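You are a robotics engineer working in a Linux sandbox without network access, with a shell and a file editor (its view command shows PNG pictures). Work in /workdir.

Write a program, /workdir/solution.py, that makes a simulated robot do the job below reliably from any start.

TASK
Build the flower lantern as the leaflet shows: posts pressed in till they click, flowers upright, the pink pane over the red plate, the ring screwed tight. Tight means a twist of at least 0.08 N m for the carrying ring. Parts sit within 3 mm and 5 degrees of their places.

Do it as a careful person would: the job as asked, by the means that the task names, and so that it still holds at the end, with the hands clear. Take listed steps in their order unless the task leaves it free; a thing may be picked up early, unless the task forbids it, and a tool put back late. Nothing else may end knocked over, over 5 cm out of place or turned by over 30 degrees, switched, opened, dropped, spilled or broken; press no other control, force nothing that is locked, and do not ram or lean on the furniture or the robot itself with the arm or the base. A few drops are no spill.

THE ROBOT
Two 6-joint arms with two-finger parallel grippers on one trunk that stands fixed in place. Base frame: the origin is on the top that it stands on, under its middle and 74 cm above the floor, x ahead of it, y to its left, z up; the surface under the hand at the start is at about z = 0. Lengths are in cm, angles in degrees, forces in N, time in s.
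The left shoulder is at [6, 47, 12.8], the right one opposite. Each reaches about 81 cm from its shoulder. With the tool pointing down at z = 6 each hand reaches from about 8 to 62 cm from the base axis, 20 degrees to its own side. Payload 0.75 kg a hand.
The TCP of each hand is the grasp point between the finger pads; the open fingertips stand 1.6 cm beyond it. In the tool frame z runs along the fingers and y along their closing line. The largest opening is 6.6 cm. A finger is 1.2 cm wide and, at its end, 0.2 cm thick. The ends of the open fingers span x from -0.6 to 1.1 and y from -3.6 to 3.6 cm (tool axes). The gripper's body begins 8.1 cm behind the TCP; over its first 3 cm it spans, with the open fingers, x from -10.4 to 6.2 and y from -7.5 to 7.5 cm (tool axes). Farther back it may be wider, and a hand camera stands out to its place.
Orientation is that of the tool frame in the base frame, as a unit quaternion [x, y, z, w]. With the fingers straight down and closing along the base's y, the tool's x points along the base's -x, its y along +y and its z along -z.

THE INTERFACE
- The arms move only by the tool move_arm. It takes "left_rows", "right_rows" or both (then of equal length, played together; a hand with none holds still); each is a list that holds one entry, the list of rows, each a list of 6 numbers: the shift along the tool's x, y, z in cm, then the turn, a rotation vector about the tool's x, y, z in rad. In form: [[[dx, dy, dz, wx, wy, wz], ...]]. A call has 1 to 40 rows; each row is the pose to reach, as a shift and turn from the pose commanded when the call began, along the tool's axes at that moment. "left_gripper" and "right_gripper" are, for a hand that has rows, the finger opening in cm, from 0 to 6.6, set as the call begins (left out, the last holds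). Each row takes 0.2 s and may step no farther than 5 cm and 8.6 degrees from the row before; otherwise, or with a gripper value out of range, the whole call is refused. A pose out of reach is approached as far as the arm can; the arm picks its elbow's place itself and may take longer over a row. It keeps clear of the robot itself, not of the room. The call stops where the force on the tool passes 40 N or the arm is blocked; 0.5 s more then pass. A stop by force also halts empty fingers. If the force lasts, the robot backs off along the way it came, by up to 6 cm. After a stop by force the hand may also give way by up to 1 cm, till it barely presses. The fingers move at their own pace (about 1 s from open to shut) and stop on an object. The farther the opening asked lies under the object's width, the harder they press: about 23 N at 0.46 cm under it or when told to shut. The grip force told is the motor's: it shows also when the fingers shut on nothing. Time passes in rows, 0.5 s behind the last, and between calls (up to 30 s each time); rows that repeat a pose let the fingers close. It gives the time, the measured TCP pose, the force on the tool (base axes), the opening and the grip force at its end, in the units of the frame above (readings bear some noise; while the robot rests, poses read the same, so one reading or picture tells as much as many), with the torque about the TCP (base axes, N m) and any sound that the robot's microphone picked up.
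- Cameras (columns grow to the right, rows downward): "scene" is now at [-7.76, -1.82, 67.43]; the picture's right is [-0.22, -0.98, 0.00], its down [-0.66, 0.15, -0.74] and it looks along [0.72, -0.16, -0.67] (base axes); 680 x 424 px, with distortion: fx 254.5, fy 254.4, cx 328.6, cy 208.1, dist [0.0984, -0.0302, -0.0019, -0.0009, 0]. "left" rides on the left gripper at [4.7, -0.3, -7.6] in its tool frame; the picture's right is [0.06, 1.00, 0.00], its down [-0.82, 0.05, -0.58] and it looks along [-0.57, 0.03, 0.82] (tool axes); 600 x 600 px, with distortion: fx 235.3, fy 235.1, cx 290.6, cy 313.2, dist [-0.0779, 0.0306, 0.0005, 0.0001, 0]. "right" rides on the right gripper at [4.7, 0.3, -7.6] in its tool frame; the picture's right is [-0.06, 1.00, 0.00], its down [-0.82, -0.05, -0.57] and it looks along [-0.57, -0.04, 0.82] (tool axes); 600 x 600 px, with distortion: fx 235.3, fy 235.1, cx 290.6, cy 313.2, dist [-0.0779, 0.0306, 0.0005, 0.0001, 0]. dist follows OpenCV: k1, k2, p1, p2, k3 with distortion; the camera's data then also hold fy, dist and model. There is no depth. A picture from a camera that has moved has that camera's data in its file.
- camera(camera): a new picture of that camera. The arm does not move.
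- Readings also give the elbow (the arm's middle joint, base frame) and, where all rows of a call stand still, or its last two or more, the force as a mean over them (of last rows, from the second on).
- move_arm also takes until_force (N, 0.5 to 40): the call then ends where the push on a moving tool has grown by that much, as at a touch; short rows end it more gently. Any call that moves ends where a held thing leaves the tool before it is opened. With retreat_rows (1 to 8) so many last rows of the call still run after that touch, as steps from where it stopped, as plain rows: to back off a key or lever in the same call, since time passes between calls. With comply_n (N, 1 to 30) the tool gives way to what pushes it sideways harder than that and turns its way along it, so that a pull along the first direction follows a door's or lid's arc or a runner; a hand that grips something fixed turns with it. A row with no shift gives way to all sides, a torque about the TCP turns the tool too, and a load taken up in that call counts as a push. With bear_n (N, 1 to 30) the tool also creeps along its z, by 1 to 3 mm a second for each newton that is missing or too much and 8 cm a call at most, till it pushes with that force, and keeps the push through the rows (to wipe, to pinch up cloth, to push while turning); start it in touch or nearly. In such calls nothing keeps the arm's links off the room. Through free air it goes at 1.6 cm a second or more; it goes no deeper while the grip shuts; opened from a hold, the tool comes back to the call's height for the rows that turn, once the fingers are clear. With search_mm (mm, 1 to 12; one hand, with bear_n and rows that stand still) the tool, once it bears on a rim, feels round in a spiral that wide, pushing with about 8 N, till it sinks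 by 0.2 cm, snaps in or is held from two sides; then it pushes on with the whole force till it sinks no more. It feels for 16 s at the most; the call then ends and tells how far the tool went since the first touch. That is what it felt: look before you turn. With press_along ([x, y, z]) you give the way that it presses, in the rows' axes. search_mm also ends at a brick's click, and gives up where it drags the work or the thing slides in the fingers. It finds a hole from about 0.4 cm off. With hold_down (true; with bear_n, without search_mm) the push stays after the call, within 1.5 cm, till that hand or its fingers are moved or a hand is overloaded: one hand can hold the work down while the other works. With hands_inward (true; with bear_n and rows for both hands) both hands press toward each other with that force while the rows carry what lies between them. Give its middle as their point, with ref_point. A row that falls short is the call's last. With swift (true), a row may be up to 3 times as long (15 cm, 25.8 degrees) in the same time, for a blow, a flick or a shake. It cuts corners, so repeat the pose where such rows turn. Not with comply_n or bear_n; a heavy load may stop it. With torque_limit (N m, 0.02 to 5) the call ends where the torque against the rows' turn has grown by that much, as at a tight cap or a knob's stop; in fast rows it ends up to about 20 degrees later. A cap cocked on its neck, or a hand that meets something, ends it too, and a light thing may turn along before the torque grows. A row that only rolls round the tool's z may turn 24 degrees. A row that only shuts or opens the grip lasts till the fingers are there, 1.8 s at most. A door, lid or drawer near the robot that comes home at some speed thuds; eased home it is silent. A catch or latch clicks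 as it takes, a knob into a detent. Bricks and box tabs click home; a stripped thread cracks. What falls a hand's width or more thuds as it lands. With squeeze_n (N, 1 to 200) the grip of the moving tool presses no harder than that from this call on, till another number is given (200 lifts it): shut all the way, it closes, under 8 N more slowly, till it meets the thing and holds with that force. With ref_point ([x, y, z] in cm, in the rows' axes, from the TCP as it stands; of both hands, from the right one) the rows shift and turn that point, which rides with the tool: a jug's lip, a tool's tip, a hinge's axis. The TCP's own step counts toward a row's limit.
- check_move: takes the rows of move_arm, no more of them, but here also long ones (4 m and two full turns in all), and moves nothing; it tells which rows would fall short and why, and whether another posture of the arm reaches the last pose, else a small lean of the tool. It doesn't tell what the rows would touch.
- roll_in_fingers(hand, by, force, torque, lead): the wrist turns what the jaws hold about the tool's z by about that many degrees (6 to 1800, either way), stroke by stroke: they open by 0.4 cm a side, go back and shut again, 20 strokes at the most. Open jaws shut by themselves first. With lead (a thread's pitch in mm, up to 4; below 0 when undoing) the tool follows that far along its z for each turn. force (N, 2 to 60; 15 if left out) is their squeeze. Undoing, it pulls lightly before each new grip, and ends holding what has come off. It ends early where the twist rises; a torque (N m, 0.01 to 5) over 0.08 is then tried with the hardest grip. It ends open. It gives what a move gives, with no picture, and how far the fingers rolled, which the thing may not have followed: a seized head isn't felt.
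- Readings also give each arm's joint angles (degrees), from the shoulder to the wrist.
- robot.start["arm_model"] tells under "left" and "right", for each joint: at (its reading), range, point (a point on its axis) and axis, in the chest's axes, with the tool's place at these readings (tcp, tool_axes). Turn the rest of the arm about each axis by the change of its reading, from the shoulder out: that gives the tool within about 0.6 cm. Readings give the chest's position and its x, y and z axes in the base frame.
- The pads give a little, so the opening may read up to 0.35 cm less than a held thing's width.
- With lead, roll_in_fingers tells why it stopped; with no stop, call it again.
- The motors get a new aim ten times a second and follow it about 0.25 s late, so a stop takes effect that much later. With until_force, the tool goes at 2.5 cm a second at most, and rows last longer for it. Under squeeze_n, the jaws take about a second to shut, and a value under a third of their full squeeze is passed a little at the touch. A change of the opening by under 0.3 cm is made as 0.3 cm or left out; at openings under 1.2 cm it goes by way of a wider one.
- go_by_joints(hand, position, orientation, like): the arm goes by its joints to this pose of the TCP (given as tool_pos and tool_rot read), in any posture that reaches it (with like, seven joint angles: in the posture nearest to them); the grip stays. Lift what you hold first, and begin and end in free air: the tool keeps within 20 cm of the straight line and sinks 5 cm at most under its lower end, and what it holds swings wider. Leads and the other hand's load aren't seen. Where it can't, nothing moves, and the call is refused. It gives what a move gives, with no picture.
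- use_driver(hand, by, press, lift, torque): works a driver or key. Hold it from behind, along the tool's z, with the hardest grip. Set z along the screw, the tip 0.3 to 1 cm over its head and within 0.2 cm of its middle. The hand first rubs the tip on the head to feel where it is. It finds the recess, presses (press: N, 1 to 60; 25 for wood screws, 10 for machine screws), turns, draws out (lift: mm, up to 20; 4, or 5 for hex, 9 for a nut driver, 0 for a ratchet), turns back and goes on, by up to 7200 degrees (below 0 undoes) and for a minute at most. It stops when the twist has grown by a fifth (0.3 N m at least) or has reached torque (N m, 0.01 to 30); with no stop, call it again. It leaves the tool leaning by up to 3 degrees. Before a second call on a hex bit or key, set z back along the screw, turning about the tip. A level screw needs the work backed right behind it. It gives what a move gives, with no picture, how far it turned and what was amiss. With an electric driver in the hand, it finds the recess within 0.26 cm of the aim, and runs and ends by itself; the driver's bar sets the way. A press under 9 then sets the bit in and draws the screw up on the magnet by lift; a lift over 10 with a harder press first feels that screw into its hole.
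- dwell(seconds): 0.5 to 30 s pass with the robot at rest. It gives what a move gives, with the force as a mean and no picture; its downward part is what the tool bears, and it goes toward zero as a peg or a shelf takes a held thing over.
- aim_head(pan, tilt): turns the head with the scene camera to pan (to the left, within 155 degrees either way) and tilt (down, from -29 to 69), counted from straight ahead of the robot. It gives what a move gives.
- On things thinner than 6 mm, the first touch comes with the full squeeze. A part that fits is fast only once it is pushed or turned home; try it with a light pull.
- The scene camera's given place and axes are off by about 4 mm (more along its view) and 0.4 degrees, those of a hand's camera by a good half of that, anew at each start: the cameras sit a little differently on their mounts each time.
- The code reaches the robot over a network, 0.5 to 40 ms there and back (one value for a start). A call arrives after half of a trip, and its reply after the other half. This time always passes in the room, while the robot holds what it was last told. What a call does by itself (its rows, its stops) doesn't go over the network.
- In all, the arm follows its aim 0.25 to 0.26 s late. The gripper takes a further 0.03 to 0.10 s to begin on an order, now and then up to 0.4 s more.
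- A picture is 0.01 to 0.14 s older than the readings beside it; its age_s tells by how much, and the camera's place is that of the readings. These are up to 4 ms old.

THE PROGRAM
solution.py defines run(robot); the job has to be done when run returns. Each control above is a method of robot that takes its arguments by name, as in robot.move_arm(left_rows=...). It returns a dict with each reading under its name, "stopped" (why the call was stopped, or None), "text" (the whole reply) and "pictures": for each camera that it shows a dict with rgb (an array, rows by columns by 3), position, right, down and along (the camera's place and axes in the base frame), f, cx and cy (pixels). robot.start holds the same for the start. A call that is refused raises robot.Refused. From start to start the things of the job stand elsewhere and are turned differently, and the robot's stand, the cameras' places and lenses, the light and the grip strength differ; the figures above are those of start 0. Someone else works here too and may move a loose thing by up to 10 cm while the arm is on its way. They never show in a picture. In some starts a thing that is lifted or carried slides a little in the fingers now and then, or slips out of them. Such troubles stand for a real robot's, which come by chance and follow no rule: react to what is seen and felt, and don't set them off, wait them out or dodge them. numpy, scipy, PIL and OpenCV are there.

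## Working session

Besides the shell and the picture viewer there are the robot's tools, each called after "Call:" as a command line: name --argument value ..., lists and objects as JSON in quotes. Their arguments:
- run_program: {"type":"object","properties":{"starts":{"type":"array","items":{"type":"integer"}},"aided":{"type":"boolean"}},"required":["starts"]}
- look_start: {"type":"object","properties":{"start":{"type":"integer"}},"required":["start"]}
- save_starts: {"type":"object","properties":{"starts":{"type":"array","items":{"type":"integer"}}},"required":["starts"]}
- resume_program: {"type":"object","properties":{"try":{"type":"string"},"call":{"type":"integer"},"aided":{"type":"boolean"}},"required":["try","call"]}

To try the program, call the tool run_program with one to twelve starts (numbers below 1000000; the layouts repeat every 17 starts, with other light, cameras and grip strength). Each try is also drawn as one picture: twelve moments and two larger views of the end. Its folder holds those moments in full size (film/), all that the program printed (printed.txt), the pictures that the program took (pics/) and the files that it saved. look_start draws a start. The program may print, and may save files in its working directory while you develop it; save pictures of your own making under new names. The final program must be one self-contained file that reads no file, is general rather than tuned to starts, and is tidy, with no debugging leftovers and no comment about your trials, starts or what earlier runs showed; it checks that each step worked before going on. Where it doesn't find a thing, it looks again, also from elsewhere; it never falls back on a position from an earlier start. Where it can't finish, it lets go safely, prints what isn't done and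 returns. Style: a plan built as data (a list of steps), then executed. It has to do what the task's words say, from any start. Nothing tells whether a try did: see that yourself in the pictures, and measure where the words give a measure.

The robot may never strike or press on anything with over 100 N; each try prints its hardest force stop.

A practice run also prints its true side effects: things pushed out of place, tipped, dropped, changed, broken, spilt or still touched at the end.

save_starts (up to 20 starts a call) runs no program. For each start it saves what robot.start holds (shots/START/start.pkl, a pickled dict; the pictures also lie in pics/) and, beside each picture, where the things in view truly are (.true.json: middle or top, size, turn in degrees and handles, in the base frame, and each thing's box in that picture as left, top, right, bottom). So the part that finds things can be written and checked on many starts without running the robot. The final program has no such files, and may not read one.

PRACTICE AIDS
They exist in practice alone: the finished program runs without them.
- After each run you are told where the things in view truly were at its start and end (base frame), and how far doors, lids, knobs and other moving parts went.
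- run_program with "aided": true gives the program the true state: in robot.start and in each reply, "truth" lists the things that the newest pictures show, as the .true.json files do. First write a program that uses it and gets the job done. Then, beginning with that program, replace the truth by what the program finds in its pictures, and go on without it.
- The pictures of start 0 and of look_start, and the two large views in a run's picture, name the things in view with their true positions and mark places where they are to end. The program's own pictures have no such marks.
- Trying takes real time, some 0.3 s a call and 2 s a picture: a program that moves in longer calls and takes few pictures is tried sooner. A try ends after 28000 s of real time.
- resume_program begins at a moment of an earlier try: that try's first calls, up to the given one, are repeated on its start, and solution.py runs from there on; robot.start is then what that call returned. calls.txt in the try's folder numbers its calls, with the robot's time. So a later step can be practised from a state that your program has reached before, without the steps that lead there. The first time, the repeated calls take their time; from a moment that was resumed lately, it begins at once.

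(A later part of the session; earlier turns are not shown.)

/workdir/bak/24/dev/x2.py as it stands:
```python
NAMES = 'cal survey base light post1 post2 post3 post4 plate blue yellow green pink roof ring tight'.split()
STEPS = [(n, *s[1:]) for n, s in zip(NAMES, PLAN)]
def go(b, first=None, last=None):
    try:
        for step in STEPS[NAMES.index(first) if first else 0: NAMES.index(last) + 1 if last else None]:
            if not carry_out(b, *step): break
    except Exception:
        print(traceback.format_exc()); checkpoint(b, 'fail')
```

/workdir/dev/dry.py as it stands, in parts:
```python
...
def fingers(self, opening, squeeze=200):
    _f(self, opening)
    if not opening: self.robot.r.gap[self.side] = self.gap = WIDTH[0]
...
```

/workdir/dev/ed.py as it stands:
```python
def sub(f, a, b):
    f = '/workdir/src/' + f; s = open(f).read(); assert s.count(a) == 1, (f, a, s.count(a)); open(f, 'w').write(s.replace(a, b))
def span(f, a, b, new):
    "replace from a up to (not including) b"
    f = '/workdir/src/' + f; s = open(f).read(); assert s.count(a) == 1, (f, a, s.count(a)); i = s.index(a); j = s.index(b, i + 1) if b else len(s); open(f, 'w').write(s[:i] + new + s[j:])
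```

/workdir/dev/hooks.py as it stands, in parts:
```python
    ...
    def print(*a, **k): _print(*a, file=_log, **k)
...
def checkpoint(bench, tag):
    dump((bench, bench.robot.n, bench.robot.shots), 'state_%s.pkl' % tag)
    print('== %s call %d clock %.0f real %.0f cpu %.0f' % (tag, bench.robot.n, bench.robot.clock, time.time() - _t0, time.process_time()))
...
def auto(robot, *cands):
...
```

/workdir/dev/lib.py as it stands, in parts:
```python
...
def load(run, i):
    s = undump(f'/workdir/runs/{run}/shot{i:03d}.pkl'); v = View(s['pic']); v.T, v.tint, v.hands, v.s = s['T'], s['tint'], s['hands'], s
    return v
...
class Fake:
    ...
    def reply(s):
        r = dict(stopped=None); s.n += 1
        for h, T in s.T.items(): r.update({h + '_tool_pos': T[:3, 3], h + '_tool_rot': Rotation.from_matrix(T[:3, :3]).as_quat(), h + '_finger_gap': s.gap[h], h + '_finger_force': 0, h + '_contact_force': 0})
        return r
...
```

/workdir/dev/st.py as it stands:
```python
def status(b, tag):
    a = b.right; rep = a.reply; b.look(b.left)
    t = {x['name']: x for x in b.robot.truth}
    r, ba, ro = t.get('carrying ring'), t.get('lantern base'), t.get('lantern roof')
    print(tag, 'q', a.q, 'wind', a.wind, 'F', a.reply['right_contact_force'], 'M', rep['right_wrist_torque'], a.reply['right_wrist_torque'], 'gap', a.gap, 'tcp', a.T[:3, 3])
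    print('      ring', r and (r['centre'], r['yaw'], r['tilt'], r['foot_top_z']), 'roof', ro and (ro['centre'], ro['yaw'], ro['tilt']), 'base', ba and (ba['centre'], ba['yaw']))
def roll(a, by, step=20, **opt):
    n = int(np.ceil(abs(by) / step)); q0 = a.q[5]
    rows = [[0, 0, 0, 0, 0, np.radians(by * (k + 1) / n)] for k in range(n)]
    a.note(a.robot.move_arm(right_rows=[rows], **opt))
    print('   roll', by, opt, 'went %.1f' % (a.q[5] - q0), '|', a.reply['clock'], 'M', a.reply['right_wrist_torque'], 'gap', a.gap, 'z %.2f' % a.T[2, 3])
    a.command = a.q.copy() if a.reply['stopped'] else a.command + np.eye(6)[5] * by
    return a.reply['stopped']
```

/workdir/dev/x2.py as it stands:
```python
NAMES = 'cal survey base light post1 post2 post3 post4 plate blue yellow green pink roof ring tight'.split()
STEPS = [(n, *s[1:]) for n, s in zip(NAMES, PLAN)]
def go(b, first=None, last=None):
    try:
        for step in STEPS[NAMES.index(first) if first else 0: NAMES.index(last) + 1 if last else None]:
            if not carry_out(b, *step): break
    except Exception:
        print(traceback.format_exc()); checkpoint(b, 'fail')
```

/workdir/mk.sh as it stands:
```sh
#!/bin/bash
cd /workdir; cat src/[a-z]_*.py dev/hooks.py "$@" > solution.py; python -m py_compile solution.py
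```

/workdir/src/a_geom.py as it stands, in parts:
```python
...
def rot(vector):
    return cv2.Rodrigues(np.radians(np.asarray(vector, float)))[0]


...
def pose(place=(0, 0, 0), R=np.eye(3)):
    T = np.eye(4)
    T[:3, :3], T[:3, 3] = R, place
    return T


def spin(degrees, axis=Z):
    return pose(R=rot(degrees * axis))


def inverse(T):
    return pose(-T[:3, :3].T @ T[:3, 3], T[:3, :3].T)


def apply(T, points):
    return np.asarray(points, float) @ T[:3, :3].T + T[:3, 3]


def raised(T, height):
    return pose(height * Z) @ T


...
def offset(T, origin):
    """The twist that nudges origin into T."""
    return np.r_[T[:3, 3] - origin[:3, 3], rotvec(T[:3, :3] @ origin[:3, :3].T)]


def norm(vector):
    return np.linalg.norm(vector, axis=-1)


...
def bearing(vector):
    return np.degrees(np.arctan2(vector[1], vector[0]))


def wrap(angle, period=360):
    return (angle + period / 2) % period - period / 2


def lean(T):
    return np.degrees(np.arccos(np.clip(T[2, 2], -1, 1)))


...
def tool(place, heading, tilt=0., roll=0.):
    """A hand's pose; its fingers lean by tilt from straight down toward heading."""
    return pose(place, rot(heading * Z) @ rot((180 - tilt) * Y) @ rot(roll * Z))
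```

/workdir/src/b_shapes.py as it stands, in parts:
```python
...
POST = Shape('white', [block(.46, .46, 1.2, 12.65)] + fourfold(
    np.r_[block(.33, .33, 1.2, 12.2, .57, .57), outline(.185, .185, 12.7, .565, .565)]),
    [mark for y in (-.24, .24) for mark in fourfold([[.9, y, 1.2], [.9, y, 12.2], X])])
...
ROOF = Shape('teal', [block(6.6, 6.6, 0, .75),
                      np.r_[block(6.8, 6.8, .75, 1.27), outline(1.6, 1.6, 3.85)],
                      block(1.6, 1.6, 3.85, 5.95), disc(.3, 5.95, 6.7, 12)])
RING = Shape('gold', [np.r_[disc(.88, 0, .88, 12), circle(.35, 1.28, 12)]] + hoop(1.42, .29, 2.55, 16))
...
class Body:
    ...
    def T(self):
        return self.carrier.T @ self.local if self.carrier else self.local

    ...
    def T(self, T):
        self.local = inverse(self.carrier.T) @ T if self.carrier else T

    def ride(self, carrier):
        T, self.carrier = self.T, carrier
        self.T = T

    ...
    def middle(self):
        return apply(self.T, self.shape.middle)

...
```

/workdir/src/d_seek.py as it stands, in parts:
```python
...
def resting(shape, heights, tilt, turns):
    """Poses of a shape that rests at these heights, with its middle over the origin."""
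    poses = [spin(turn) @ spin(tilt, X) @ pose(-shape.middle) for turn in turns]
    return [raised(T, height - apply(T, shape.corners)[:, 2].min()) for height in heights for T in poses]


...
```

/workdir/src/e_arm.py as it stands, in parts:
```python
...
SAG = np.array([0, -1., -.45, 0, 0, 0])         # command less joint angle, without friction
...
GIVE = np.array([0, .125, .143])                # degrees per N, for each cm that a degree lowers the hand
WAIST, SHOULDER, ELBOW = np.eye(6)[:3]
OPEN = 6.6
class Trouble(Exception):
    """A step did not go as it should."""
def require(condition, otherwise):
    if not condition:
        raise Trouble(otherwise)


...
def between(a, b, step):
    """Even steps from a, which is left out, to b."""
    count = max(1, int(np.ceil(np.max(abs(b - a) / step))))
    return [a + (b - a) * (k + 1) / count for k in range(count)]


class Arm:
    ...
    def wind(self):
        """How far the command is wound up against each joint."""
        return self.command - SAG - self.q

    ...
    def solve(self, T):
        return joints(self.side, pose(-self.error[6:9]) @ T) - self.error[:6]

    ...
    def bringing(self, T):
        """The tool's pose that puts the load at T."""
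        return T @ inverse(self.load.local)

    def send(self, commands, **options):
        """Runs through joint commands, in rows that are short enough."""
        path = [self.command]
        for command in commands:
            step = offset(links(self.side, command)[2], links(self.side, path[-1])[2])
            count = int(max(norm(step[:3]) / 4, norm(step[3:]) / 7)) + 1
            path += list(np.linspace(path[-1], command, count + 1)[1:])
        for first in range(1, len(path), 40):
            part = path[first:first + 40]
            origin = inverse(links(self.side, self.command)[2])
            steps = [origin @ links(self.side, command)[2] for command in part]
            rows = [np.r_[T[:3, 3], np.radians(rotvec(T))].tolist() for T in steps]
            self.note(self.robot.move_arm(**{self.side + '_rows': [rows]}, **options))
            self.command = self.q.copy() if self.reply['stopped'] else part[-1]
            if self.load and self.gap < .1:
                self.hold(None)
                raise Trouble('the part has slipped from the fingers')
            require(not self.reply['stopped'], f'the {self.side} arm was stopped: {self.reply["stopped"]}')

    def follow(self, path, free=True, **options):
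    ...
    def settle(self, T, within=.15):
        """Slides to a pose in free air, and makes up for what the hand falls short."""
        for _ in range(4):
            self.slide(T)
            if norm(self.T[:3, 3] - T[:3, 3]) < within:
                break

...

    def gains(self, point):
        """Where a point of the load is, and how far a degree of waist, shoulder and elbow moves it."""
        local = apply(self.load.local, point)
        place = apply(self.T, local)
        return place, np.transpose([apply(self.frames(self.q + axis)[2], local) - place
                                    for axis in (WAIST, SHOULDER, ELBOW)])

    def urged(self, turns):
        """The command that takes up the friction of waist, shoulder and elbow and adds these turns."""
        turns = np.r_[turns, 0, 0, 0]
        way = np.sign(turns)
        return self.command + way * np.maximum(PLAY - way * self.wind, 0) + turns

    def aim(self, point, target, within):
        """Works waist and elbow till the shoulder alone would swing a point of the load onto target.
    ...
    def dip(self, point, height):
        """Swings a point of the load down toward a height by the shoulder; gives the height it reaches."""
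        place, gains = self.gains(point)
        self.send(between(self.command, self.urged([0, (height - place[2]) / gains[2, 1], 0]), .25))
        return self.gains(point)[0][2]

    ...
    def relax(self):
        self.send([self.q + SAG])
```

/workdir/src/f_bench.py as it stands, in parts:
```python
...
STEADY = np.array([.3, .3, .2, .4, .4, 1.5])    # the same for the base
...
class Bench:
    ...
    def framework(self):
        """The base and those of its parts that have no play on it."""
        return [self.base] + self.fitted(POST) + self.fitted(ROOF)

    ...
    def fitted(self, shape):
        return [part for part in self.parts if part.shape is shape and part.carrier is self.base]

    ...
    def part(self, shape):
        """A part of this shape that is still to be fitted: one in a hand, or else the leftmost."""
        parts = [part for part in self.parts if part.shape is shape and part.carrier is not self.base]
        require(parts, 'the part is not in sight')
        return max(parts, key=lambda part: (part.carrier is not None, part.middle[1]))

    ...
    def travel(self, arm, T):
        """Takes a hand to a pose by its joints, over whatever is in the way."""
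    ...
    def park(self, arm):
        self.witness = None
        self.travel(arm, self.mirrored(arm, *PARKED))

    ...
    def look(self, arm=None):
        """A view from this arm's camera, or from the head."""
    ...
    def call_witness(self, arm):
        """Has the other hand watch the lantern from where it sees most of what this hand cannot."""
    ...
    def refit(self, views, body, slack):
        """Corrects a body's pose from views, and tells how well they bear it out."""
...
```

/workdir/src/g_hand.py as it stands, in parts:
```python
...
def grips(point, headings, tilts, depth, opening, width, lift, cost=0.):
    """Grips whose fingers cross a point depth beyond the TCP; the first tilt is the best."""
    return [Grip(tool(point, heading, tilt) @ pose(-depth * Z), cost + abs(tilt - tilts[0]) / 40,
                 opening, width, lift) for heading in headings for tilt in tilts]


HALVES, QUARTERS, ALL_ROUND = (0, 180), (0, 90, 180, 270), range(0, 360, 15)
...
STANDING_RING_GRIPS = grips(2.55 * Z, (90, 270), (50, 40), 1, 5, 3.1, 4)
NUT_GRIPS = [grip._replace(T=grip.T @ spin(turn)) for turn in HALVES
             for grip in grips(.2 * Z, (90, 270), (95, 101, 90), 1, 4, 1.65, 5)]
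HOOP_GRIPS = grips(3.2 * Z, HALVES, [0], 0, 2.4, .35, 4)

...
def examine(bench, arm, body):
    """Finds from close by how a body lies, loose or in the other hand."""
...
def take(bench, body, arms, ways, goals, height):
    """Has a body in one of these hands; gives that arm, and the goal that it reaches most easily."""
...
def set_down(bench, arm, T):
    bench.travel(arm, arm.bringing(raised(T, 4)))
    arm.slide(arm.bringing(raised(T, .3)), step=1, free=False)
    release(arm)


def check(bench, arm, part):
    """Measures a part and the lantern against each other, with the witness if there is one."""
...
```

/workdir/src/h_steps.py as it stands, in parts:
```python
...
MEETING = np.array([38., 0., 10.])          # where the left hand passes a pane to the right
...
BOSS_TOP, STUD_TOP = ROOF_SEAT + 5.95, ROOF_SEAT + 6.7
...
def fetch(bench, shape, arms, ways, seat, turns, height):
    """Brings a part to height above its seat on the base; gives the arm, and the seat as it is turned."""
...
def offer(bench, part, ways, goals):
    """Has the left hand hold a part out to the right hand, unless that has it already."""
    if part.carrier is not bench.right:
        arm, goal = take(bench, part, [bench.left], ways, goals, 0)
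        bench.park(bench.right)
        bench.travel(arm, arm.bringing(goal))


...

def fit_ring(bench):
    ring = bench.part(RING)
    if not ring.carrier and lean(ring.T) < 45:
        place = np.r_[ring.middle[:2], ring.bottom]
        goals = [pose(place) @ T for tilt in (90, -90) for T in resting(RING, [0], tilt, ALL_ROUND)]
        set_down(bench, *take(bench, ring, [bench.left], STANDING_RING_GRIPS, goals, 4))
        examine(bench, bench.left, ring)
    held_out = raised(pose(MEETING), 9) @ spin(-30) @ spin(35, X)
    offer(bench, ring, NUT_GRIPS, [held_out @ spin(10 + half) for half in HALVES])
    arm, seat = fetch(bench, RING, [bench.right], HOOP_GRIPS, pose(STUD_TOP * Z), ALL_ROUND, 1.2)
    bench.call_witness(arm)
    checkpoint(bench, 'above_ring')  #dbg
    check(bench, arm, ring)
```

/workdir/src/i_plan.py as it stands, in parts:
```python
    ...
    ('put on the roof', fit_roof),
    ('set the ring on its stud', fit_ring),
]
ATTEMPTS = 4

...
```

```bash
cd /workdir && cat > dev/r2.py <<'E'
def run(robot):
    b = auto(robot, ('024_start7', 'ring'))
    a = b.right; ring = a.load; base = b.base; O = np.zeros(3)
    roll(a, -110 - a.q[5]); check(b, a, ring)
    seat = pose(STUD_TOP * Z) @ spin(bearing((inverse(base.T) @ ring.T)[:3, 0]))
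    for k in range(4):
        a.settle(a.bringing(raised(base.T @ seat, .5))); check(b, a, ring)
        target = apply(base.T @ seat, O)
        a.aim(O, target, .06); status(b, 'aimed'); print(a.gains(O)[0] - target)
        a.send([a.command - a.wind * [1, 0, 1, 0, 0, 0]])
        for push in (.3, .5):
            h = a.dip(O, target[2] - push) - target[2]; print('dip', a.gains(O)[0] - target); status(b, 'dipped')
            if h < -.17: break
        check(b, a, ring); print(ring.T[:3, 3] - apply(base.T, STUD_TOP * Z))
        if h < -.17: break
    checkpoint(b, 'on_stud')
    roll(a, 200, 6, torque_limit=.1); status(b, 'turned')
    for k in range(14):
        a.send([a.q + SAG]); a.fingers(5); roll(a, -180); status(b, 'back')
        a.fingers(0, 12); a.send([a.command + 1.2 * SHOULDER])
        st = roll(a, 180, 5, torque_limit=.06); status(b, 'turned')
        if st: break
    checkpoint(b, 'stop')
E
./mk.sh dev/x2.py dev/st.py dev/r2.py
```

```text
(no output)
```

Call:
resume_program --try "024_start7" --call 452 --aided true

```text
start 7: the program ran to its end; ended at 1050 s after 150 calls; force stops 0; side effects: ln ring is still touched; picture: runs/029_start7/film.png
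truly, at the start (base frame, cm): lantern base middle [49.9, -3.7, 1.2], turned -155.0 degrees; flameless votive light middle [46.8, 45.3, 2.5], turned 129.0 degrees; blue flower pane middle [43.1, 19.0, 6.5], turned 90.0 degrees; yellow flower pane middle [55.9, 19.0, 6.5], turned 90.0 degrees; green flower pane middle [36.7, 19.0, 6.5], turned 90.0 degrees; pink flower pane middle [49.5, 19.0, 6.5], turned 90.0 degrees; lantern roof middle [52.5, -29.8, 4.3], turned -180.0 degrees; grooved corner post middle [37.3, -40.9, 7.5], turned 87.0 degrees; grooved corner post middle [37.6, -35.3, 7.5], turned 87.0 degrees; grooved corner post middle [38.0, -29.7, 7.5], turned 87.0 degrees; grooved corner post middle [38.3, -24.1, 7.5], turned 87.0 degrees; carrying ring middle [51.0, 31.5, 1.5], turned -114.0 degrees; flower lantern leaflet middle [18.3, -2.3, 13.3], turned 85.0 degrees; post rack board middle [46.8, -33.0, 1.2], turned 87.0 degrees
truly, at the end (base frame, cm): lantern base middle [40.1, -10.9, 1.2], turned -92.0 degrees; yellow flower pane middle [40.3, -6.2, 8.0], turned -2.0 degrees; pink flower pane middle [35.4, -10.6, 8.0], turned 88.0 degrees; lantern roof middle [42.0, -10.8, 16.8], turned 178.0 degrees; grooved corner post middle [35.3, -15.4, 7.6], turned 89.0 degrees; grooved corner post middle [35.7, -6.0, 7.6], turned 88.0 degrees; grooved corner post middle [45.0, -6.3, 7.6], turned 88.0 degrees; carrying ring middle [42.3, -10.9, 21.6], turned 156.0 degrees; flower lantern leaflet middle [18.3, -2.3, 13.3], turned 85.0 degrees; post rack board middle [46.8, -33.0, 1.2], turned 87.0 degrees; pane rack board middle [46.5, 24.0, 1.4], turned 90.0 degrees
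```

```bash
cd /workdir && grep -v "refit\|joint" runs/029_start7/log.txt | cut -c1-230
```

```text
resuming (np.float64(1.7122436077033436), '024_start7', 'ring')
   roll -124.09501171793954 {} went -123.8 | 784.1 M [-0.02, 0.07, -0.04] gap 0.51 z 24.10
  rel gold [-0.2   0.34 22.1 ] lean 3.4 err [-0.5   0.04 -0.1 ] tilt 1 foot [21.2, 25.6] base [40.1, -10.7, 1.2] -91.0
  rel gold [-0.09 -0.43 21.4 ] lean 1.3 err [-0.29 -0.03 -0.1 ] tilt 4 foot [20.4, 25.0] base [40.1, -10.7, 1.2] -91.0
    aim [ 0.26  0.65 -0.01] [ 0.1  -0.76  0.32]
    aim [-0.02  0.77 -0.09] [ 0.01 -0.6   0.17]
    aim [-0.02  0.56  0.14] [ 0.06 -0.48 -0.63]
    aim [-0.03  0.52  0.02] [-0.01 -0.43  0.11]
aimed q [  46.56   29.91   45.23    1.99  103.89 -109.29] wind [-0.01 -0.57  0.24  0.02  0.23 -0.33] F [14.2, 13.6, 6.3] M [0.19, -0.15, 0.02] [0.06, -0.01, -0.01] gap 0.51 tcp [ 40.44 -10.85  23.25]
      ring ([40.1, -10.9, 22.6], 153.0, 4, [20.3, 24.8]) roof ([40.1, -10.9, 16.6], 180.0, 0) base ([40.1, -10.7, 1.2], -91.0)
[-0.1  -0.07  0.49]
dip [-0.1  -0.04  0.02]
dipped q [  46.56   30.36   45.41    2.05  103.83 -109.29] wind [-0.    1.19 -0.18 -0.03  0.29 -0.33] F [0.0, -0.4, 6.7] M [-0.27, 0.21, -0.01] [-0.29, 0.19, -0.01] gap 0.51 tcp [ 40.48 -10.79  22.78]
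      ring ([40.1, -10.9, 22.1], 153.0, 5, [19.8, 24.4]) roof ([40.1, -10.8, 16.6], 180.0, 0) base ([40.1, -10.7, 1.2], -91.0)
dip [-0.06 -0.   -0.  ]
dipped q [  46.57   30.82   44.66    2.03  104.37 -109.38] wind [-0.01  1.33  0.57 -0.01 -0.26 -0.24] F [-7.6, -8.1, 4.4] M [-0.02, -0.05, -0.02] [-0.08, -0.05, -0.01] gap 0.51 tcp [ 40.51 -10.75  22.76]
      ring ([40.1, -10.8, 22.1], 153.0, 5, [19.8, 24.4]) roof ([40.1, -10.8, 16.6], 180.0, 0) base ([40.1, -10.7, 1.2], -91.0)
  rel gold [-0.26 -0.22 20.55] lean 2.9 err [-0.36 -0.12 -0.05] tilt 0 foot [19.6, 23.9] base [40.1, -10.7, 1.2] -91.0
[-0.17  0.01 -0.22]
  rel gold [-0.53 -0.09 20.86] lean 5.1 err [-0.63  0.11 -0.44] tilt 2 foot [20.3, 24.8] base [40.1, -10.7, 1.2] -91.0
    aim [-0.45  0.42 -0.37] [-0.08 -0.43 -0.2 ]
    aim [-0.02  0.57 -0.29] [ 0.04 -0.36 -0.41]
    aim [ 0.06  0.84 -0.18] [ 0.1  -0.26 -0.22]
    aim [ 0.07  0.8  -0.03] [ 0.19 -0.25 -0.3 ]
    aim [ 0.06  0.8  -0.01] [ 0.24 -0.28 -0.21]
    aim [ 0.06  0.81 -0.  ] [ 0.31 -0.19 -0.32]
aimed q [  46.44   26.89   48.91    0.8    99.58 -108.77] wind [ 0.38 -0.19 -0.23  0.09 -0.34  0.03] F [2.1, 2.4, -3.7] M [-0.11, 0.13, -0.01] [-0.07, 0.13, 0.01] gap 0.51 tcp [ 40.91 -11.14  24.  ]
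      ring ([40.6, -11.2, 23.3], 153.0, 3, [21.1, 25.5]) roof ([40.9, -11.1, 18.1], 179.0, 3) base ([40.1, -10.7, 1.2], -91.0)
[-0.05 -0.17  0.84]
dip [ 0.3  -0.22 -0.01]
dipped q [  46.14   27.7    49.3     0.65   99.1  -108.89] wind [ 0.3   1.24 -0.39  0.24  0.15  0.14] F [-11.1, -11.9, -7.1] M [0.18, -0.05, -0.04] [0.25, -0.15, 0.0] gap 0.51 tcp [ 41.29 -11.18  23.11]
      ring ([41.1, -11.3, 22.5], 152.0, 0, [20.3, 24.6]) roof ([41.1, -11.3, 17.3], 178.0, 0) base ([40.1, -10.7, 1.2], -91.0)
dip [ 0.35 -0.2  -0.05]
dipped q [  46.13   27.69   49.27    0.61   98.97 -108.91] wind [ 0.31  1.78 -0.37  0.28  0.28  0.16] F [1.7, 1.2, 9.7] M [-0.22, 0.37, 0.08] [-0.21, 0.33, 0.06] gap 0.51 tcp [ 41.34 -11.16  23.13]
      ring ([41.1, -11.3, 22.5], 152.0, 0, [20.3, 24.6]) roof ([41.1, -11.2, 17.3], 178.0, 0) base ([40.1, -10.7, 1.2], -91.0)
  rel gold [-0.16 -0.23 20.62] lean 5.4 err [-1.26  0.37 -0.68] tilt 0 foot [20.3, 24.6] base [40.1, -10.7, 1.2] -91.0
[-0.1   0.2  -0.15]
  rel gold [-0.39  0.19 21.03] lean 1.2 err [-1.39  0.79 -0.87] tilt 3 foot [20.9, 25.4] base [40.1, -10.7, 1.2] -91.0
    aim [-0.43  0.19  0.07] [-0.16 -0.74  0.  ]
    aim [-0.31  0.23  0.03] [-0.23 -0.58  0.17]
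    aim [-0.07  0.21 -0.03] [-0.21 -0.43 -0.23]
    aim [-0.07  0.24 -0.05] [-0.27 -0.39 -0.27]
    aim [-0.01  0.39 -0.18] [-0.32 -0.52 -0.02]
    aim [0.01 0.71 0.05] [-0.32 -0.42  0.31]
aimed q [  47.53   29.84   43.72   -4.5   103.66 -107.71] wind [-0.27 -0.44  0.39 -0.   -0.25  0.23] F [10.2, 10.8, 2.4] M [0.04, -0.05, 0.01] [-0.17, 0.21, -0.02] gap 0.51 tcp [ 41.66 -11.51  24.33]
      ring ([41.4, -11.7, 23.7], 151.0, 3, [21.4, 25.9]) roof ([41.6, -11.8, 18.5], 177.0, 3) base ([40.1, -10.7, 1.2], -91.0)
[-0.01 -0.04  0.75]
dip [ 0.17  0.15 -0.17]
dipped q [  47.46   30.96   43.64   -4.33  103.5  -107.72] wind [ 0.07  1.05  0.08 -0.17 -0.09  0.24] F [-5.8, -6.7, -1.5] M [-0.09, 0.21, -0.04] [-0.11, 0.2, -0.02] gap 0.51 tcp [ 41.87 -11.29  23.4 ]
      ring ([41.6, -11.5, 22.7], 151.0, 2, [20.5, 24.9]) roof ([41.7, -11.6, 17.5], 177.0, 2) base ([40.1, -10.7, 1.2], -91.0)
dip [ 0.26  0.2  -0.45]
dipped q [  47.47   31.28   43.65   -4.45  103.37 -107.47] wind [ 0.06  1.1   0.07 -0.05  0.03 -0.01] F [-7.9, -8.5, -3.8] M [0.29, -0.07, 0.07] [0.14, 0.0, 0.0] gap 0.51 tcp [ 41.96 -11.23  23.12]
      ring ([41.8, -11.4, 22.5], 151.0, 0, [20.3, 24.6]) roof ([41.8, -11.4, 17.3], 178.0, 0) base ([40.1, -10.7, 1.2], -91.0)
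  rel gold [-0.12 -0.22 21.21] lean 0.9 err [-1.82  0.48 -0.09] tilt 0 foot [20.3, 24.6] base [40.1, -10.7, 1.2] -91.0
[0.05 0.   0.43]
== on_stud call 529 clock 867 real 203 cpu 33
   roll 200 {'torque_limit': 0.1} went 199.2 | 879.5 M [-0.05, -0.07, 0.02] gap 0.49 z 23.17
turned q [ 47.32  31.38  43.39  -4.5  103.49  91.79] wind [ 0.21  1.01  0.33 -0.   -0.08  0.73] F [-3.4, -5.5, 0.3] M [-0.05, -0.07, 0.02] [-0.21, 0.06, -0.02] gap 0.49 tcp [ 42.08 -11.31  23.17]
      ring ([41.6, -11.3, 22.4], -49.0, 0, [20.3, 24.6]) roof ([41.6, -11.3, 17.3], 176.0, 0) base ([40.1, -10.7, 1.2], -91.0)
   roll -180 {} went -179.6 | 885.0 M [0.2, -0.22, -0.04] gap 5.02 z 23.11
back q [ 47.41  31.34  43.51  -4.35 103.34 -88.08] wind [-0.09  0.04 -0.12 -0.15  0.14 -0.13] F [5.9, 7.9, 1.2] M [0.2, -0.22, -0.04] [-0.19, 0.01, -0.06] gap 5.02 tcp [ 42.01 -11.21  23.14]
      ring ([42.2, -10.8, 21.9], -45.0, 3, [19.7, 24.2]) roof ([41.9, -10.8, 16.8], 179.0, 3) base ([40.1, -10.7, 1.2], -91.0)
   roll 180 {'torque_limit': 0.06} went 179.5 | 904.0 M [-0.31, 0.41, 0.02] gap 0.24 z 23.21
turned q [ 46.84  31.77  42.69  -4.78 103.52  91.07] wind [ 0.48  0.8   0.7   0.27 -0.03  0.71] F [9.7, 8.6, 10.9] M [-0.31, 0.41, 0.02] [-0.31, 0.4, 0.04] gap 0.24 tcp [ 42.57 -11.53  23.2 ]
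      ring ([42.0, -11.4, 22.0], 131.0, 3, [19.7, 24.2]) roof ([41.6, -11.3, 16.9], -178.0, 3) base ([40.1, -10.9, 1.2], -92.0)
   roll -180 {} went -179.6 | 909.6 M [0.25, -0.1, 0.05] gap 4.97 z 23.71
back q [ 46.97  31.41  42.09  -4.69 103.91 -88.83] wind [-0.13  0.36  0.59 -0.08 -0.39 -0.1 ] F [-8.2, -8.2, -7.3] M [0.25, -0.1, 0.05] [0.2, -0.02, 0.03] gap 4.97 tcp [ 42.41 -11.49  23.81]
      ring ([42.1, -11.3, 22.0], 131.0, 4, [19.7, 24.2]) roof ([41.7, -11.3, 16.9], -178.0, 4) base ([40.1, -10.9, 1.2], -92.0)
   roll 180 {'torque_limit': 0.06} went 179.6 | 926.5 M [-0.23, 0.4, 0.05] gap 0.24 z 23.09
turned q [ 46.77  32.27  42.06  -4.81 103.72  90.52] wind [ 0.06  0.7   0.63  0.04 -0.21  0.56] F [6.4, 5.9, 8.3] M [-0.23, 0.4, 0.05] [-0.2, 0.35, 0.06] gap 0.24 tcp [ 42.72 -11.46  23.08]
      ring ([42.1, -11.3, 21.9], -48.0, 4, [19.6, 24.2]) roof ([41.7, -11.3, 16.9], -179.0, 4) base ([40.1, -10.9, 1.2], -92.0)
   roll -180 {} went -179.8 | 932.2 M [0.22, -0.09, 0.04] gap 4.97 z 23.54
back q [ 46.85  31.95  41.42  -4.61 104.16 -89.55] wind [-0.08  0.33  0.64 -0.2  -0.44  0.07] F [-9.2, -10.6, -8.6] M [0.22, -0.09, 0.04] [0.24, -0.12, 0.01] gap 4.97 tcp [ 42.55 -11.43  23.68]
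      ring ([42.1, -11.2, 21.9], -48.0, 4, [19.6, 24.2]) roof ([41.8, -11.2, 16.9], -179.0, 4) base ([40.1, -10.9, 1.2], -92.0)
   roll 180 {'torque_limit': 0.06} went 179.4 | 951.4 M [-0.36, 0.13, 0.01] gap 0.24 z 23.11
turned q [ 46.81  32.62  41.39  -4.81 104.01  89.77] wind [-0.04  0.85  0.67 -0.01 -0.29  0.75] F [3.9, 2.0, 6.2] M [-0.36, 0.13, 0.01] [-0.35, 0.14, 0.0] gap 0.24 tcp [ 42.76 -11.36  23.11]
      ring ([42.1, -11.2, 21.8], 132.0, 4, [19.5, 24.1]) roof ([41.8, -11.2, 16.8], -180.0, 4) base ([40.1, -10.9, 1.2], -92.0)
   roll -180 {} went -179.6 | 957.0 M [0.17, -0.09, 0.01] gap 5.05 z 23.47
back q [ 46.93  32.42  40.88  -4.75 104.26 -90.36] wind [-0.11  0.2   0.51 -0.05 -0.25  0.12] F [-9.0, -9.0, -7.7] M [0.17, -0.09, 0.01] [0.29, -0.09, 0.01] gap 5.05 tcp [ 42.65 -11.3   23.54]
      ring ([42.1, -11.2, 21.8], 132.0, 4, [19.5, 24.1]) roof ([41.8, -11.2, 16.8], -180.0, 4) base ([40.1, -10.9, 1.2], -92.0)
   roll 180 {'torque_limit': 0.06} went 179.4 | 975.7 M [0.12, 0.02, 0.09] gap 0.24 z 23.04
turned q [ 46.88  33.3   40.38  -4.89 104.54  89.16] wind [-0.07  0.53  1.02  0.09 -0.53  0.6 ] F [-1.5, -3.0, 0.7] M [0.12, 0.02, 0.09] [0.04, 0.14, 0.07] gap 0.24 tcp [ 42.82 -11.23  23.04]
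      ring ([42.2, -11.1, 21.8], -47.0, 4, [19.5, 24.0]) roof ([41.9, -11.1, 16.8], 180.0, 4) base ([40.1, -10.9, 1.2], -92.0)
   roll -180 {} went -179.8 | 981.2 M [0.22, -0.07, 0.11] gap 4.97 z 23.24
back q [ 47.02  33.04  40.38  -4.88 104.44 -90.81] wind [-0.14  0.26 -0.01 -0.02  0.1  -0.03] F [1.4, 2.3, -1.7] M [0.22, -0.07, 0.11] [0.24, -0.11, 0.03] gap 4.97 tcp [ 42.72 -11.15  23.26]
      ring ([42.2, -11.1, 21.8], -47.0, 4, [19.5, 24.0]) roof ([41.9, -11.1, 16.8], -180.0, 4) base ([40.1, -10.9, 1.2], -92.0)
   roll 180 {'torque_limit': 0.06} went 179.6 | 1001.3 M [-0.3, 0.36, 0.06] gap 0.22 z 23.00
turned q [ 46.91  33.56  40.01  -5.   104.58  88.58] wind [-0.03  0.94  0.36  0.11 -0.04  0.58] F [11.6, 10.7, 14.0] M [-0.3, 0.36, 0.06] [-0.28, 0.4, 0.02] gap 0.22 tcp [ 42.9  -11.16  23.  ]
      ring ([42.2, -11.0, 21.7], 133.0, 4, [19.4, 24.0]) roof ([41.9, -11.0, 16.8], 180.0, 4) base ([40.1, -10.9, 1.2], -92.0)
   roll -180 {} went -179.5 | 1006.9 M [0.02, 0.1, 0.01] gap 5.05 z 23.49
back q [ 46.95  33.32  39.41  -4.79 104.89 -91.37] wind [-0.04  0.24  0.6  -0.21 -0.31 -0.05] F [-2.3, -2.8, -2.1] M [0.02, 0.1, 0.01] [0.03, -0.03, -0.04] gap 5.05 tcp [ 42.79 -11.11  23.49]
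      ring ([42.2, -11.0, 21.7], 133.0, 4, [19.4, 24.0]) roof ([41.9, -11.0, 16.8], 180.0, 4) base ([40.1, -10.9, 1.2], -92.0)
   roll 180 {'torque_limit': 0.06} went 179.6 | 1024.8 M [-0.17, -0.1, -0.01] gap 0.24 z 22.94
turned q [ 47.    33.99  39.38  -5.05 104.88  88.13] wind [-0.09  0.77  0.63  0.04 -0.29  0.45] F [1.5, 1.5, 4.5] M [-0.17, -0.1, -0.01] [-0.22, -0.01, -0.01] gap 0.24 tcp [ 42.92 -11.03  22.94]
      ring ([42.3, -10.9, 21.7], -46.0, 4, [19.4, 23.9]) roof ([41.9, -10.9, 16.8], 179.0, 4) base ([40.1, -10.9, 1.2], -92.0)
   roll -180 {} went -179.8 | 1030.4 M [0.18, -0.07, 0.02] gap 5.02 z 23.27
back q [ 47.1   33.79  39.02  -5.03 105.08 -91.91] wind [-0.1   0.2   0.36 -0.01 -0.2   0.04] F [-6.1, -5.5, -6.4] M [0.18, -0.07, 0.02] [0.29, -0.09, 0.03] gap 5.02 tcp [ 42.83 -11.    23.3 ]
      ring ([42.2, -10.8, 21.6], -46.0, 3, [19.4, 23.9]) roof ([41.9, -10.9, 16.8], 179.0, 3) base ([40.1, -10.9, 1.2], -92.0)
   [600] STOP stopped in row 33 (right hand): the torque grew by the amount asked; the commanded pose is now the measured one
   roll 180 {'torque_limit': 0.06} went 158.0 | 1049.3 M [-0.17, 0.21, -0.01] gap 0.24 z 22.94
turned q [ 47.01  34.18  39.05  -4.97 104.86  66.07] wind [ 0.02  1.1   0.27 -0.07  0.17 -0.01] F [11.1, 12.9, 11.0] M [-0.17, 0.21, -0.01] [-0.22, 0.17, -0.03] gap 0.24 tcp [ 42.97 -10.93  22.94]
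      ring ([42.3, -10.9, 21.6], 156.0, 4, [19.3, 23.9]) roof ([42.0, -10.8, 16.8], 178.0, 4) base ([40.1, -10.9, 1.2], -92.0)
== stop call 602 clock 1050 real 523 cpu 34
```

```bash
cd /workdir && cat > /tmp/e.py <<'E'
exec(open('/workdir/dev/ed.py').read())
sub('e_arm.py', "WAIST, SHOULDER, ELBOW = np.eye(6)[:3]", "WAIST, SHOULDER, ELBOW, _, _, WRIST = np.eye(6)")
sub('e_arm.py', '''            require(not self.reply['stopped'], f'the {self.side} arm was stopped: {self.reply["stopped"]}')
''', '''            if self.reply['stopped']:
                return require('torque_limit' in options, f'the {self.side} arm was stopped: {self.reply["stopped"]}')
''')
sub('e_arm.py', '''    def gains(self, point):
        """Where a point of the load is, and how far a degree of waist, shoulder and elbow moves it."""
        local = apply(self.load.local, point)
''', '''    def roll(self, angle, step=7, **options):
        """Turns the hand about its own axis; gives the torque about the vertical at the end."""
        self.send(between(self.command, self.command + angle * WRIST, step), **options)
        return self.reply[self.side + '_wrist_torque'][2]

    def gains(self, point):
        """Where a point of the load or the empty hand is, and how a degree of waist, shoulder and elbow moves it."""
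        local = apply(self.load.local, point) if self.load else point
''')
sub('e_arm.py', '''        self.send(between(self.command, self.urged([0, (height - place[2]) / gains[2, 1], 0]), .25))
''', '''        slack = self.wind * (WAIST + ELBOW)
        goal = self.urged([0, (height - place[2]) / gains[2, 1], 0]) - slack
        self.send([self.command - slack] + between(self.command - slack, goal, .25))
''')
sub('f_bench.py', '''        """The base and those of its parts that have no play on it."""
        return [self.base] + self.fitted(POST) + self.fitted(ROOF)''', '''        """What the next part has to be fitted to."""
        return self.fitted(ROOF) or [self.base] + self.fitted(POST)''')
span('h_steps.py', "def fit_ring(bench):", None, '''def fit_ring(bench):
    """Sets the ring on its stud and turns it there till the thread has caught; if it stands, it is first laid down."""
    ring, base, nut = bench.part(RING), bench.base, np.zeros(3)
    if not ring.carrier and lean(ring.T) < 45:
        place = np.r_[ring.middle[:2], ring.bottom]
        goals = [pose(place) @ T for tilt in (90, -90) for T in resting(RING, [0], tilt, ALL_ROUND)]
        set_down(bench, *take(bench, ring, [bench.left], STANDING_RING_GRIPS, goals, 4))
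        examine(bench, bench.left, ring)
    held_out = raised(pose(MEETING), 9) @ spin(-30) @ spin(35, X)
    offer(bench, ring, NUT_GRIPS, [held_out @ spin(10 + half) for half in HALVES])
    arm, _ = fetch(bench, RING, [bench.right], HOOP_GRIPS, pose(STUD_TOP * Z), ALL_ROUND, 1.2)
    arm.roll(-90 - arm.q[5])
    bench.call_witness(arm)
    checkpoint(bench, 'above_ring')  #dbg

    def caught():
        check(bench, arm, ring)
        place = (inverse(base.T) @ ring.T)[:3, 3] - STUD_TOP * Z
        print('  nut', place)  #dbg
        return place[2] < -.13 and norm(place[:2]) < .3

    caught()
    for _ in range(8):
        hand = tool(apply(base.T, (STUD_TOP + .6) * Z), arm.q[0] + 90)
        arm.settle(hand @ pose(-ring.local[:3, 3]))
        caught()
        stud = apply(base.T, STUD_TOP * Z)
        arm.aim(nut, stud, .06)
        arm.dip(nut, stud[2] - .5)
        print('  dip', arm.gains(nut)[0] - stud, arm.reply['right_contact_force'], arm.wind)  #dbg
        arm.roll(180, torque_limit=.1)
        print('  turned', arm.gains(nut)[0] - stud, arm.reply['right_contact_force'], arm.wind)  #dbg
        if caught():
            break
        arm.dip(nut, stud[2] + .3)
        if caught():
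            arm.dip(nut, stud[2] - .3)
            break
        arm.dip(nut, stud[2] + .6)
        arm.roll(-90 - arm.q[5])
    else:
        raise Trouble('the thread does not catch')
    arm.relax()
    arm.fingers(5)
    ring.ride(base)
    ring.local = pose((BOSS_TOP + .3) * Z, rot(bearing(ring.local[:3, 0]) * Z))


def tighten_ring(bench):
    """Turns the ring by half turns, with a new grip for each, till it resists; then by degrees till it is tight."""
    arm, (ring,), tcp = bench.right, bench.fitted(RING), np.zeros(3)
    bench.park(bench.left)
    for _ in range(16):
        hand = tool(apply(ring.T, HOOP_GRIP * Z), arm.q[0] + 70 + wrap(bearing(ring.T[:3, 0]) - arm.q[0] - 70, 180))
        if norm(offset(hand, arm.T)[:3]) > 1.5:
            bench.travel(arm, raised(hand, 1.5))
        arm.fingers(5)
        arm.roll(arm.solve(hand)[5] - arm.q[5])
        require(bench.refit([bench.look(arm)], bench.base, STEADY), 'the lantern is not where it was')
        hand[:3, 3] = apply(ring.T, HOOP_GRIP * Z)
        if norm(offset(hand, arm.T) / [.3, .3, .3, 1.5, 1.5, 5]) > 1:
            arm.settle(hand)
        arm.aim(tcp, hand[:3, 3], .1)
        arm.fingers(0, 16)
        print('  regrip', offset(arm.T, hand), arm.gap)  #dbg
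        require(.1 < arm.gap < .8, 'the fingers have missed the ring')
        arm.dip(tcp, arm.T[2, 3] - .3)
        start = arm.q[5]
        arm.roll(180, 5, torque_limit=.07)
        status(bench, 'turned %.0f' % (arm.q[5] - start))  #dbg
        if arm.q[5] - start < 170: checkpoint(bench, 'stop'); return  #dbg
        ring.local = ring.local @ spin(start - arm.q[5])
        arm.relax()
        arm.fingers(5)
''')
sub('g_hand.py', "HOOP_GRIPS = grips(3.2 * Z", "HOOP_GRIP = 3.2     # how far above the ring's foot the hoop is held\nHOOP_GRIPS = grips(HOOP_GRIP * Z")
sub('i_plan.py', "fit_ring),\n", "fit_ring),\n    ('screw the ring tight', tighten_ring),\n")
E
python /tmp/e.py; cat > dev/r2.py <<'E'
def run(robot):
    b = auto(robot, ('024_start7', 'ring'), *[('023_start%d' % k, 'roof') for k in (4, 7, 11, 0)])
    global ATTEMPTS; ATTEMPTS = 1
    go(b, 'ring', 'tight')
    a = b.right
    for k in range(25):
        roll(a, 2, 1); print('     wind %.2f' % a.wind[5])
        if k % 5 == 4: status(b, 'more')
        if abs(a.reply['right_wrist_torque'][2]) > .3: break
    status(b, 'end'); a.fingers(5); status(b, 'open')
E
./mk.sh dev/x2.py dev/st.py dev/r2.py
```

```text
(no output)
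```

Call:
resume_program --try "024_start7" --call 452 --aided true

```text
start 7: the program ran to its end; ended at 1052 s after 145 calls; force stops 0; side effects: none; picture: runs/030_start7/film.png
truly, at the start (base frame, cm): lantern base middle [49.9, -3.7, 1.2], turned -155.0 degrees; flameless votive light middle [46.8, 45.3, 2.5], turned 129.0 degrees; blue flower pane middle [43.1, 19.0, 6.5], turned 90.0 degrees; yellow flower pane middle [55.9, 19.0, 6.5], turned 90.0 degrees; green flower pane middle [36.7, 19.0, 6.5], turned 90.0 degrees; pink flower pane middle [49.5, 19.0, 6.5], turned 90.0 degrees; lantern roof middle [52.5, -29.8, 4.3], turned -180.0 degrees; grooved corner post middle [37.3, -40.9, 7.5], turned 87.0 degrees; grooved corner post middle [37.6, -35.3, 7.5], turned 87.0 degrees; grooved corner post middle [38.0, -29.7, 7.5], turned 87.0 degrees; grooved corner post middle [38.3, -24.1, 7.5], turned 87.0 degrees; carrying ring middle [51.0, 31.5, 1.5], turned -114.0 degrees; flower lantern leaflet middle [18.3, -2.3, 13.3], turned 85.0 degrees; post rack board middle [46.8, -33.0, 1.2], turned 87.0 degrees
truly, at the end (base frame, cm): lantern base middle [40.3, -11.3, 1.2], turned -96.0 degrees; pink flower pane middle [35.7, -10.8, 8.0], turned 85.0 degrees; lantern roof middle [40.4, -11.3, 16.6], turned 173.0 degrees; grooved corner post middle [35.3, -15.5, 7.6], turned 85.0 degrees; grooved corner post middle [36.2, -6.2, 7.6], turned 84.0 degrees; carrying ring middle [40.4, -11.3, 21.4], turned 83.0 degrees; flower lantern leaflet middle [18.3, -2.3, 13.3], turned 85.0 degrees; pane rack board middle [46.5, 24.0, 1.4], turned 90.0 degrees; post rack board middle [46.8, -33.0, 1.2], turned 87.0 degrees
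```

```bash
cd /workdir && grep -v "refit\|joint\|  aim" runs/030_start7/log.txt | cut -c1-230
```

```text
resuming (np.float64(1.7122436077033436), '024_start7', 'ring')
== above_ring call 455 clock 793 real 17 cpu 2
  rel gold [-0.09  0.27 22.35] lean 1.9 err [-0.39  0.07 -0.05] tilt 1 foot [21.4, 25.8] base [40.1, -10.7, 1.2] -91.0
  nut [0.18 0.5  1.56]
  rel gold [-0.16 -0.26 21.37] lean 1.3 err [-0.36  0.04 -0.03] tilt 1 foot [20.4, 24.8] base [40.1, -10.7, 1.2] -91.0
  nut [ 0.05 -0.06  0.6 ]
  dip [-0.06 -0.11  0.01] [-1.2, -0.9, 8.6] [ 0.    1.67 -0.46  0.02  0.31  0.39]
  turned [ 0.35 -0.37 -0.31] [-1.4, -1.9, 5.6] [-0.09  0.75  0.45 -0.08 -0.34  0.5 ]
  rel gold [ 0.   -0.27 20.46] lean 5.1 err [ 0.   -0.17 -0.04] tilt 0 foot [19.6, 23.9] base [40.1, -10.7, 1.2] -91.0
  nut [ 0.12 -0.2  -0.3 ]
== ring call 475 clock 818 real 83 cpu 6
  regrip [-0.17  0.1   0.27  0.18 -0.12  0.33] 0.22
turned 180 q [ 45.    29.01  47.28   5.49 102.02  88.35] wind [ 0.47  0.91  0.1   0.06 -0.05  0.46] F [7.2, 4.2, 10.3] M [-0.18, 0.1, 0.01] [-0.2, 0.15, 0.01] gap 0.22 tcp [ 40.58 -10.94  22.94]
      ring ([40.0, -10.8, 21.7], 135.0, 0, [19.5, 23.8]) roof ([40.0, -10.8, 16.6], 179.0, 0) base ([40.0, -10.7, 1.2], -91.0)
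  regrip [ 0.12  0.02 -0.05 -0.08 -0.13 -0.04] 0.43
turned 179 q [ 45.    29.23  47.19   5.5  101.92  87.62] wind [ 0.34  0.91  0.44  0.15 -0.19  0.81] F [5.5, 4.0, 11.2] M [-0.21, 0.08, 0.05] [-0.24, 0.15, 0.04] gap 0.22 tcp [ 40.64 -10.87  22.8 ]
      ring ([40.0, -10.7, 21.6], -45.0, 0, [19.5, 23.8]) roof ([40.0, -10.7, 16.6], 179.0, 0) base ([40.0, -10.7, 1.2], -91.0)
  regrip [-0.14  0.09  0.03  0.15 -0.09  0.48] 0.22
turned 180 q [ 44.77  29.03  47.61   5.55 101.87  87.61] wind [ 0.79  0.71  0.62  0.12 -0.34  0.2 ] F [-6.2, -9.8, 0.0] M [0.21, -0.24, 0.0] [0.16, -0.23, -0.03] gap 0.22 tcp [ 40.69 -11.07  22.76]
      ring ([40.0, -10.8, 21.6], 135.0, 0, [19.4, 23.8]) roof ([40.0, -10.8, 16.6], 179.0, 0) base ([40.0, -10.8, 1.2], -91.0)
  regrip [-0.04  0.02  0.01  0.11 -0.18  0.32] 0.22
turned 179 q [ 44.66  28.16  49.13   5.49 101.08  87.2 ] wind [ 0.72  1.25 -0.35  0.06  0.63  0.5 ] F [3.3, 1.1, 6.4] M [0.26, -0.08, 0.01] [0.05, 0.0, 0.04] gap 0.22 tcp [ 40.61 -11.32  22.72]
      ring ([40.0, -11.1, 21.6], -44.0, 1, [19.4, 23.7]) roof ([40.1, -11.2, 16.6], 177.0, 0) base ([40.2, -11.1, 1.2], -93.0)
  regrip [ 0.09 -0.01 -0.28 -0.4   0.14 -0.16] 0.49
turned 180 q [ 44.7   29.13  48.01   5.52 101.75  87.4 ] wind [ 0.23  0.63  0.71 -0.04 -0.32  0.2 ] F [-1.2, -2.0, 5.4] M [-0.06, 0.11, 0.02] [-0.1, 0.02, 0.04] gap 0.49 tcp [ 40.72 -11.14  22.48]
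      ring ([40.2, -11.2, 21.5], 135.0, 0, [19.3, 23.6]) roof ([40.2, -11.1, 16.6], 177.0, 0) base ([40.2, -11.1, 1.2], -93.0)
  regrip [-0.12 -0.02 -0.04 -0.06  0.19  0.07] 0.22
turned 180 q [ 44.48  28.29  49.12   5.62 101.06  89.47] wind [ 0.58  1.26 -0.44  0.16  0.29  0.15] F [-7.6, -9.0, 0.0] M [0.24, -0.24, 0.02] [0.21, -0.22, 0.03] gap 0.22 tcp [ 40.71 -11.37  22.62]
      ring ([40.1, -11.2, 21.4], -47.0, 0, [19.3, 23.6]) roof ([40.1, -11.2, 16.6], 176.0, 0) base ([40.2, -11.1, 1.2], -94.0)
  regrip [ 0.2  -0.08  0.11  0.06 -0.07 -0.27] 0.27
turned 180 q [ 44.63  29.11  47.23   5.65 102.15  88.9 ] wind [ 0.09  0.52  0.95 -0.01 -0.61  0.16] F [-6.3, -5.8, 0.0] M [0.3, -0.11, 0.05] [-0.01, -0.04, 0.02] gap 0.27 tcp [ 40.75 -11.13  22.88]
      ring ([40.3, -11.1, 21.4], 134.0, 0, [19.2, 23.5]) roof ([40.3, -11.1, 16.6], 177.0, 0) base ([40.2, -11.1, 1.2], -94.0)
  regrip [-0.02  0.08  0.2   0.62 -0.54  0.39] 0.27
   [582] STOP stopped in row 10 (right hand): the torque grew by the amount asked; the commanded pose is now the measured one
turned 44 q [ 44.72  28.22  48.54   5.8  100.96 -47.47] wind [ 0.    0.98  0.51 -0.01 -0.05  0.32] F [-8.6, -7.3, -1.4] M [-0.03, -0.13, -0.18] [0.18, -0.26, -0.18] gap 0.27 tcp [ 40.63 -11.08  22.97]
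      ring ([40.2, -11.3, 21.4], 90.0, 0, [19.2, 23.5]) roof ([40.2, -11.3, 16.6], 176.0, 0) base ([40.3, -11.2, 1.2], -94.0)
== stop call 584 clock 1041 real 520 cpu 9
== tight call 584 clock 1041 real 520 cpu 9
   roll 2 {} went 0.8 | 1042.4 M [-0.27, 0.22, 0.11] gap 0.27 z 22.96
     wind 1.50
   roll 2 {} went 1.6 | 1043.3 M [-0.18, 0.26, 0.24] gap 0.27 z 22.99
     wind 1.86
   roll 2 {} went 1.8 | 1044.3 M [0.08, 0.04, 0.18] gap 0.27 z 22.97
     wind 2.11
   roll 2 {} went 1.8 | 1045.2 M [0.3, -0.15, 0.18] gap 0.27 z 22.98
     wind 2.32
   roll 2 {} went 1.8 | 1046.1 M [-0.35, 0.07, 0.25] gap 0.3 z 23.04
     wind 2.57
more q [ 44.79  28.08  48.64   5.64 100.84 -39.65] wind [-0.07  1.11  0.41  0.16  0.07  2.5 ] F [2.3, 1.7, 3.3] M [-0.35, 0.07, 0.25] [-0.35, 0.11, 0.28] gap 0.3 tcp [ 40.62 -11.08  23.04]
      ring ([40.2, -11.3, 21.5], 84.0, 1, [19.3, 23.6]) roof ([40.2, -11.3, 16.6], 174.0, 1) base ([40.3, -11.2, 1.2], -95.0)
   roll 2 {} went 1.8 | 1048.2 M [0.3, -0.14, 0.33] gap 0.3 z 23.07
     wind 2.69
end q [ 44.83  28.1   48.52   5.62 101.09 -37.81] wind [-0.11  1.1   0.54  0.18 -0.18  2.65] F [-9.7, -10.4, -0.6] M [0.3, -0.14, 0.33] [0.31, -0.16, 0.3] gap 0.3 tcp [ 40.56 -11.1   23.09]
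      ring ([40.1, -11.3, 21.5], 82.0, 1, [19.3, 23.7]) roof ([40.3, -11.3, 16.7], 172.0, 1) base ([40.3, -11.3, 1.2], -96.0)
open q [ 44.78  28.18  48.41   5.8  100.9  -36.12] wind [-0.06  1.01  0.64 -0.01  0.01  0.97] F [6.7, 6.6, 5.5] M [-0.13, 0.23, 0.01] [-0.12, 0.24, 0.06] gap 4.97 tcp [ 40.62 -11.01  23.07]
      ring ([40.4, -11.3, 21.4], 83.0, 0, [19.2, 23.5]) roof ([40.4, -11.3, 16.6], 173.0, 0) base ([40.3, -11.3, 1.2], -96.0)
```

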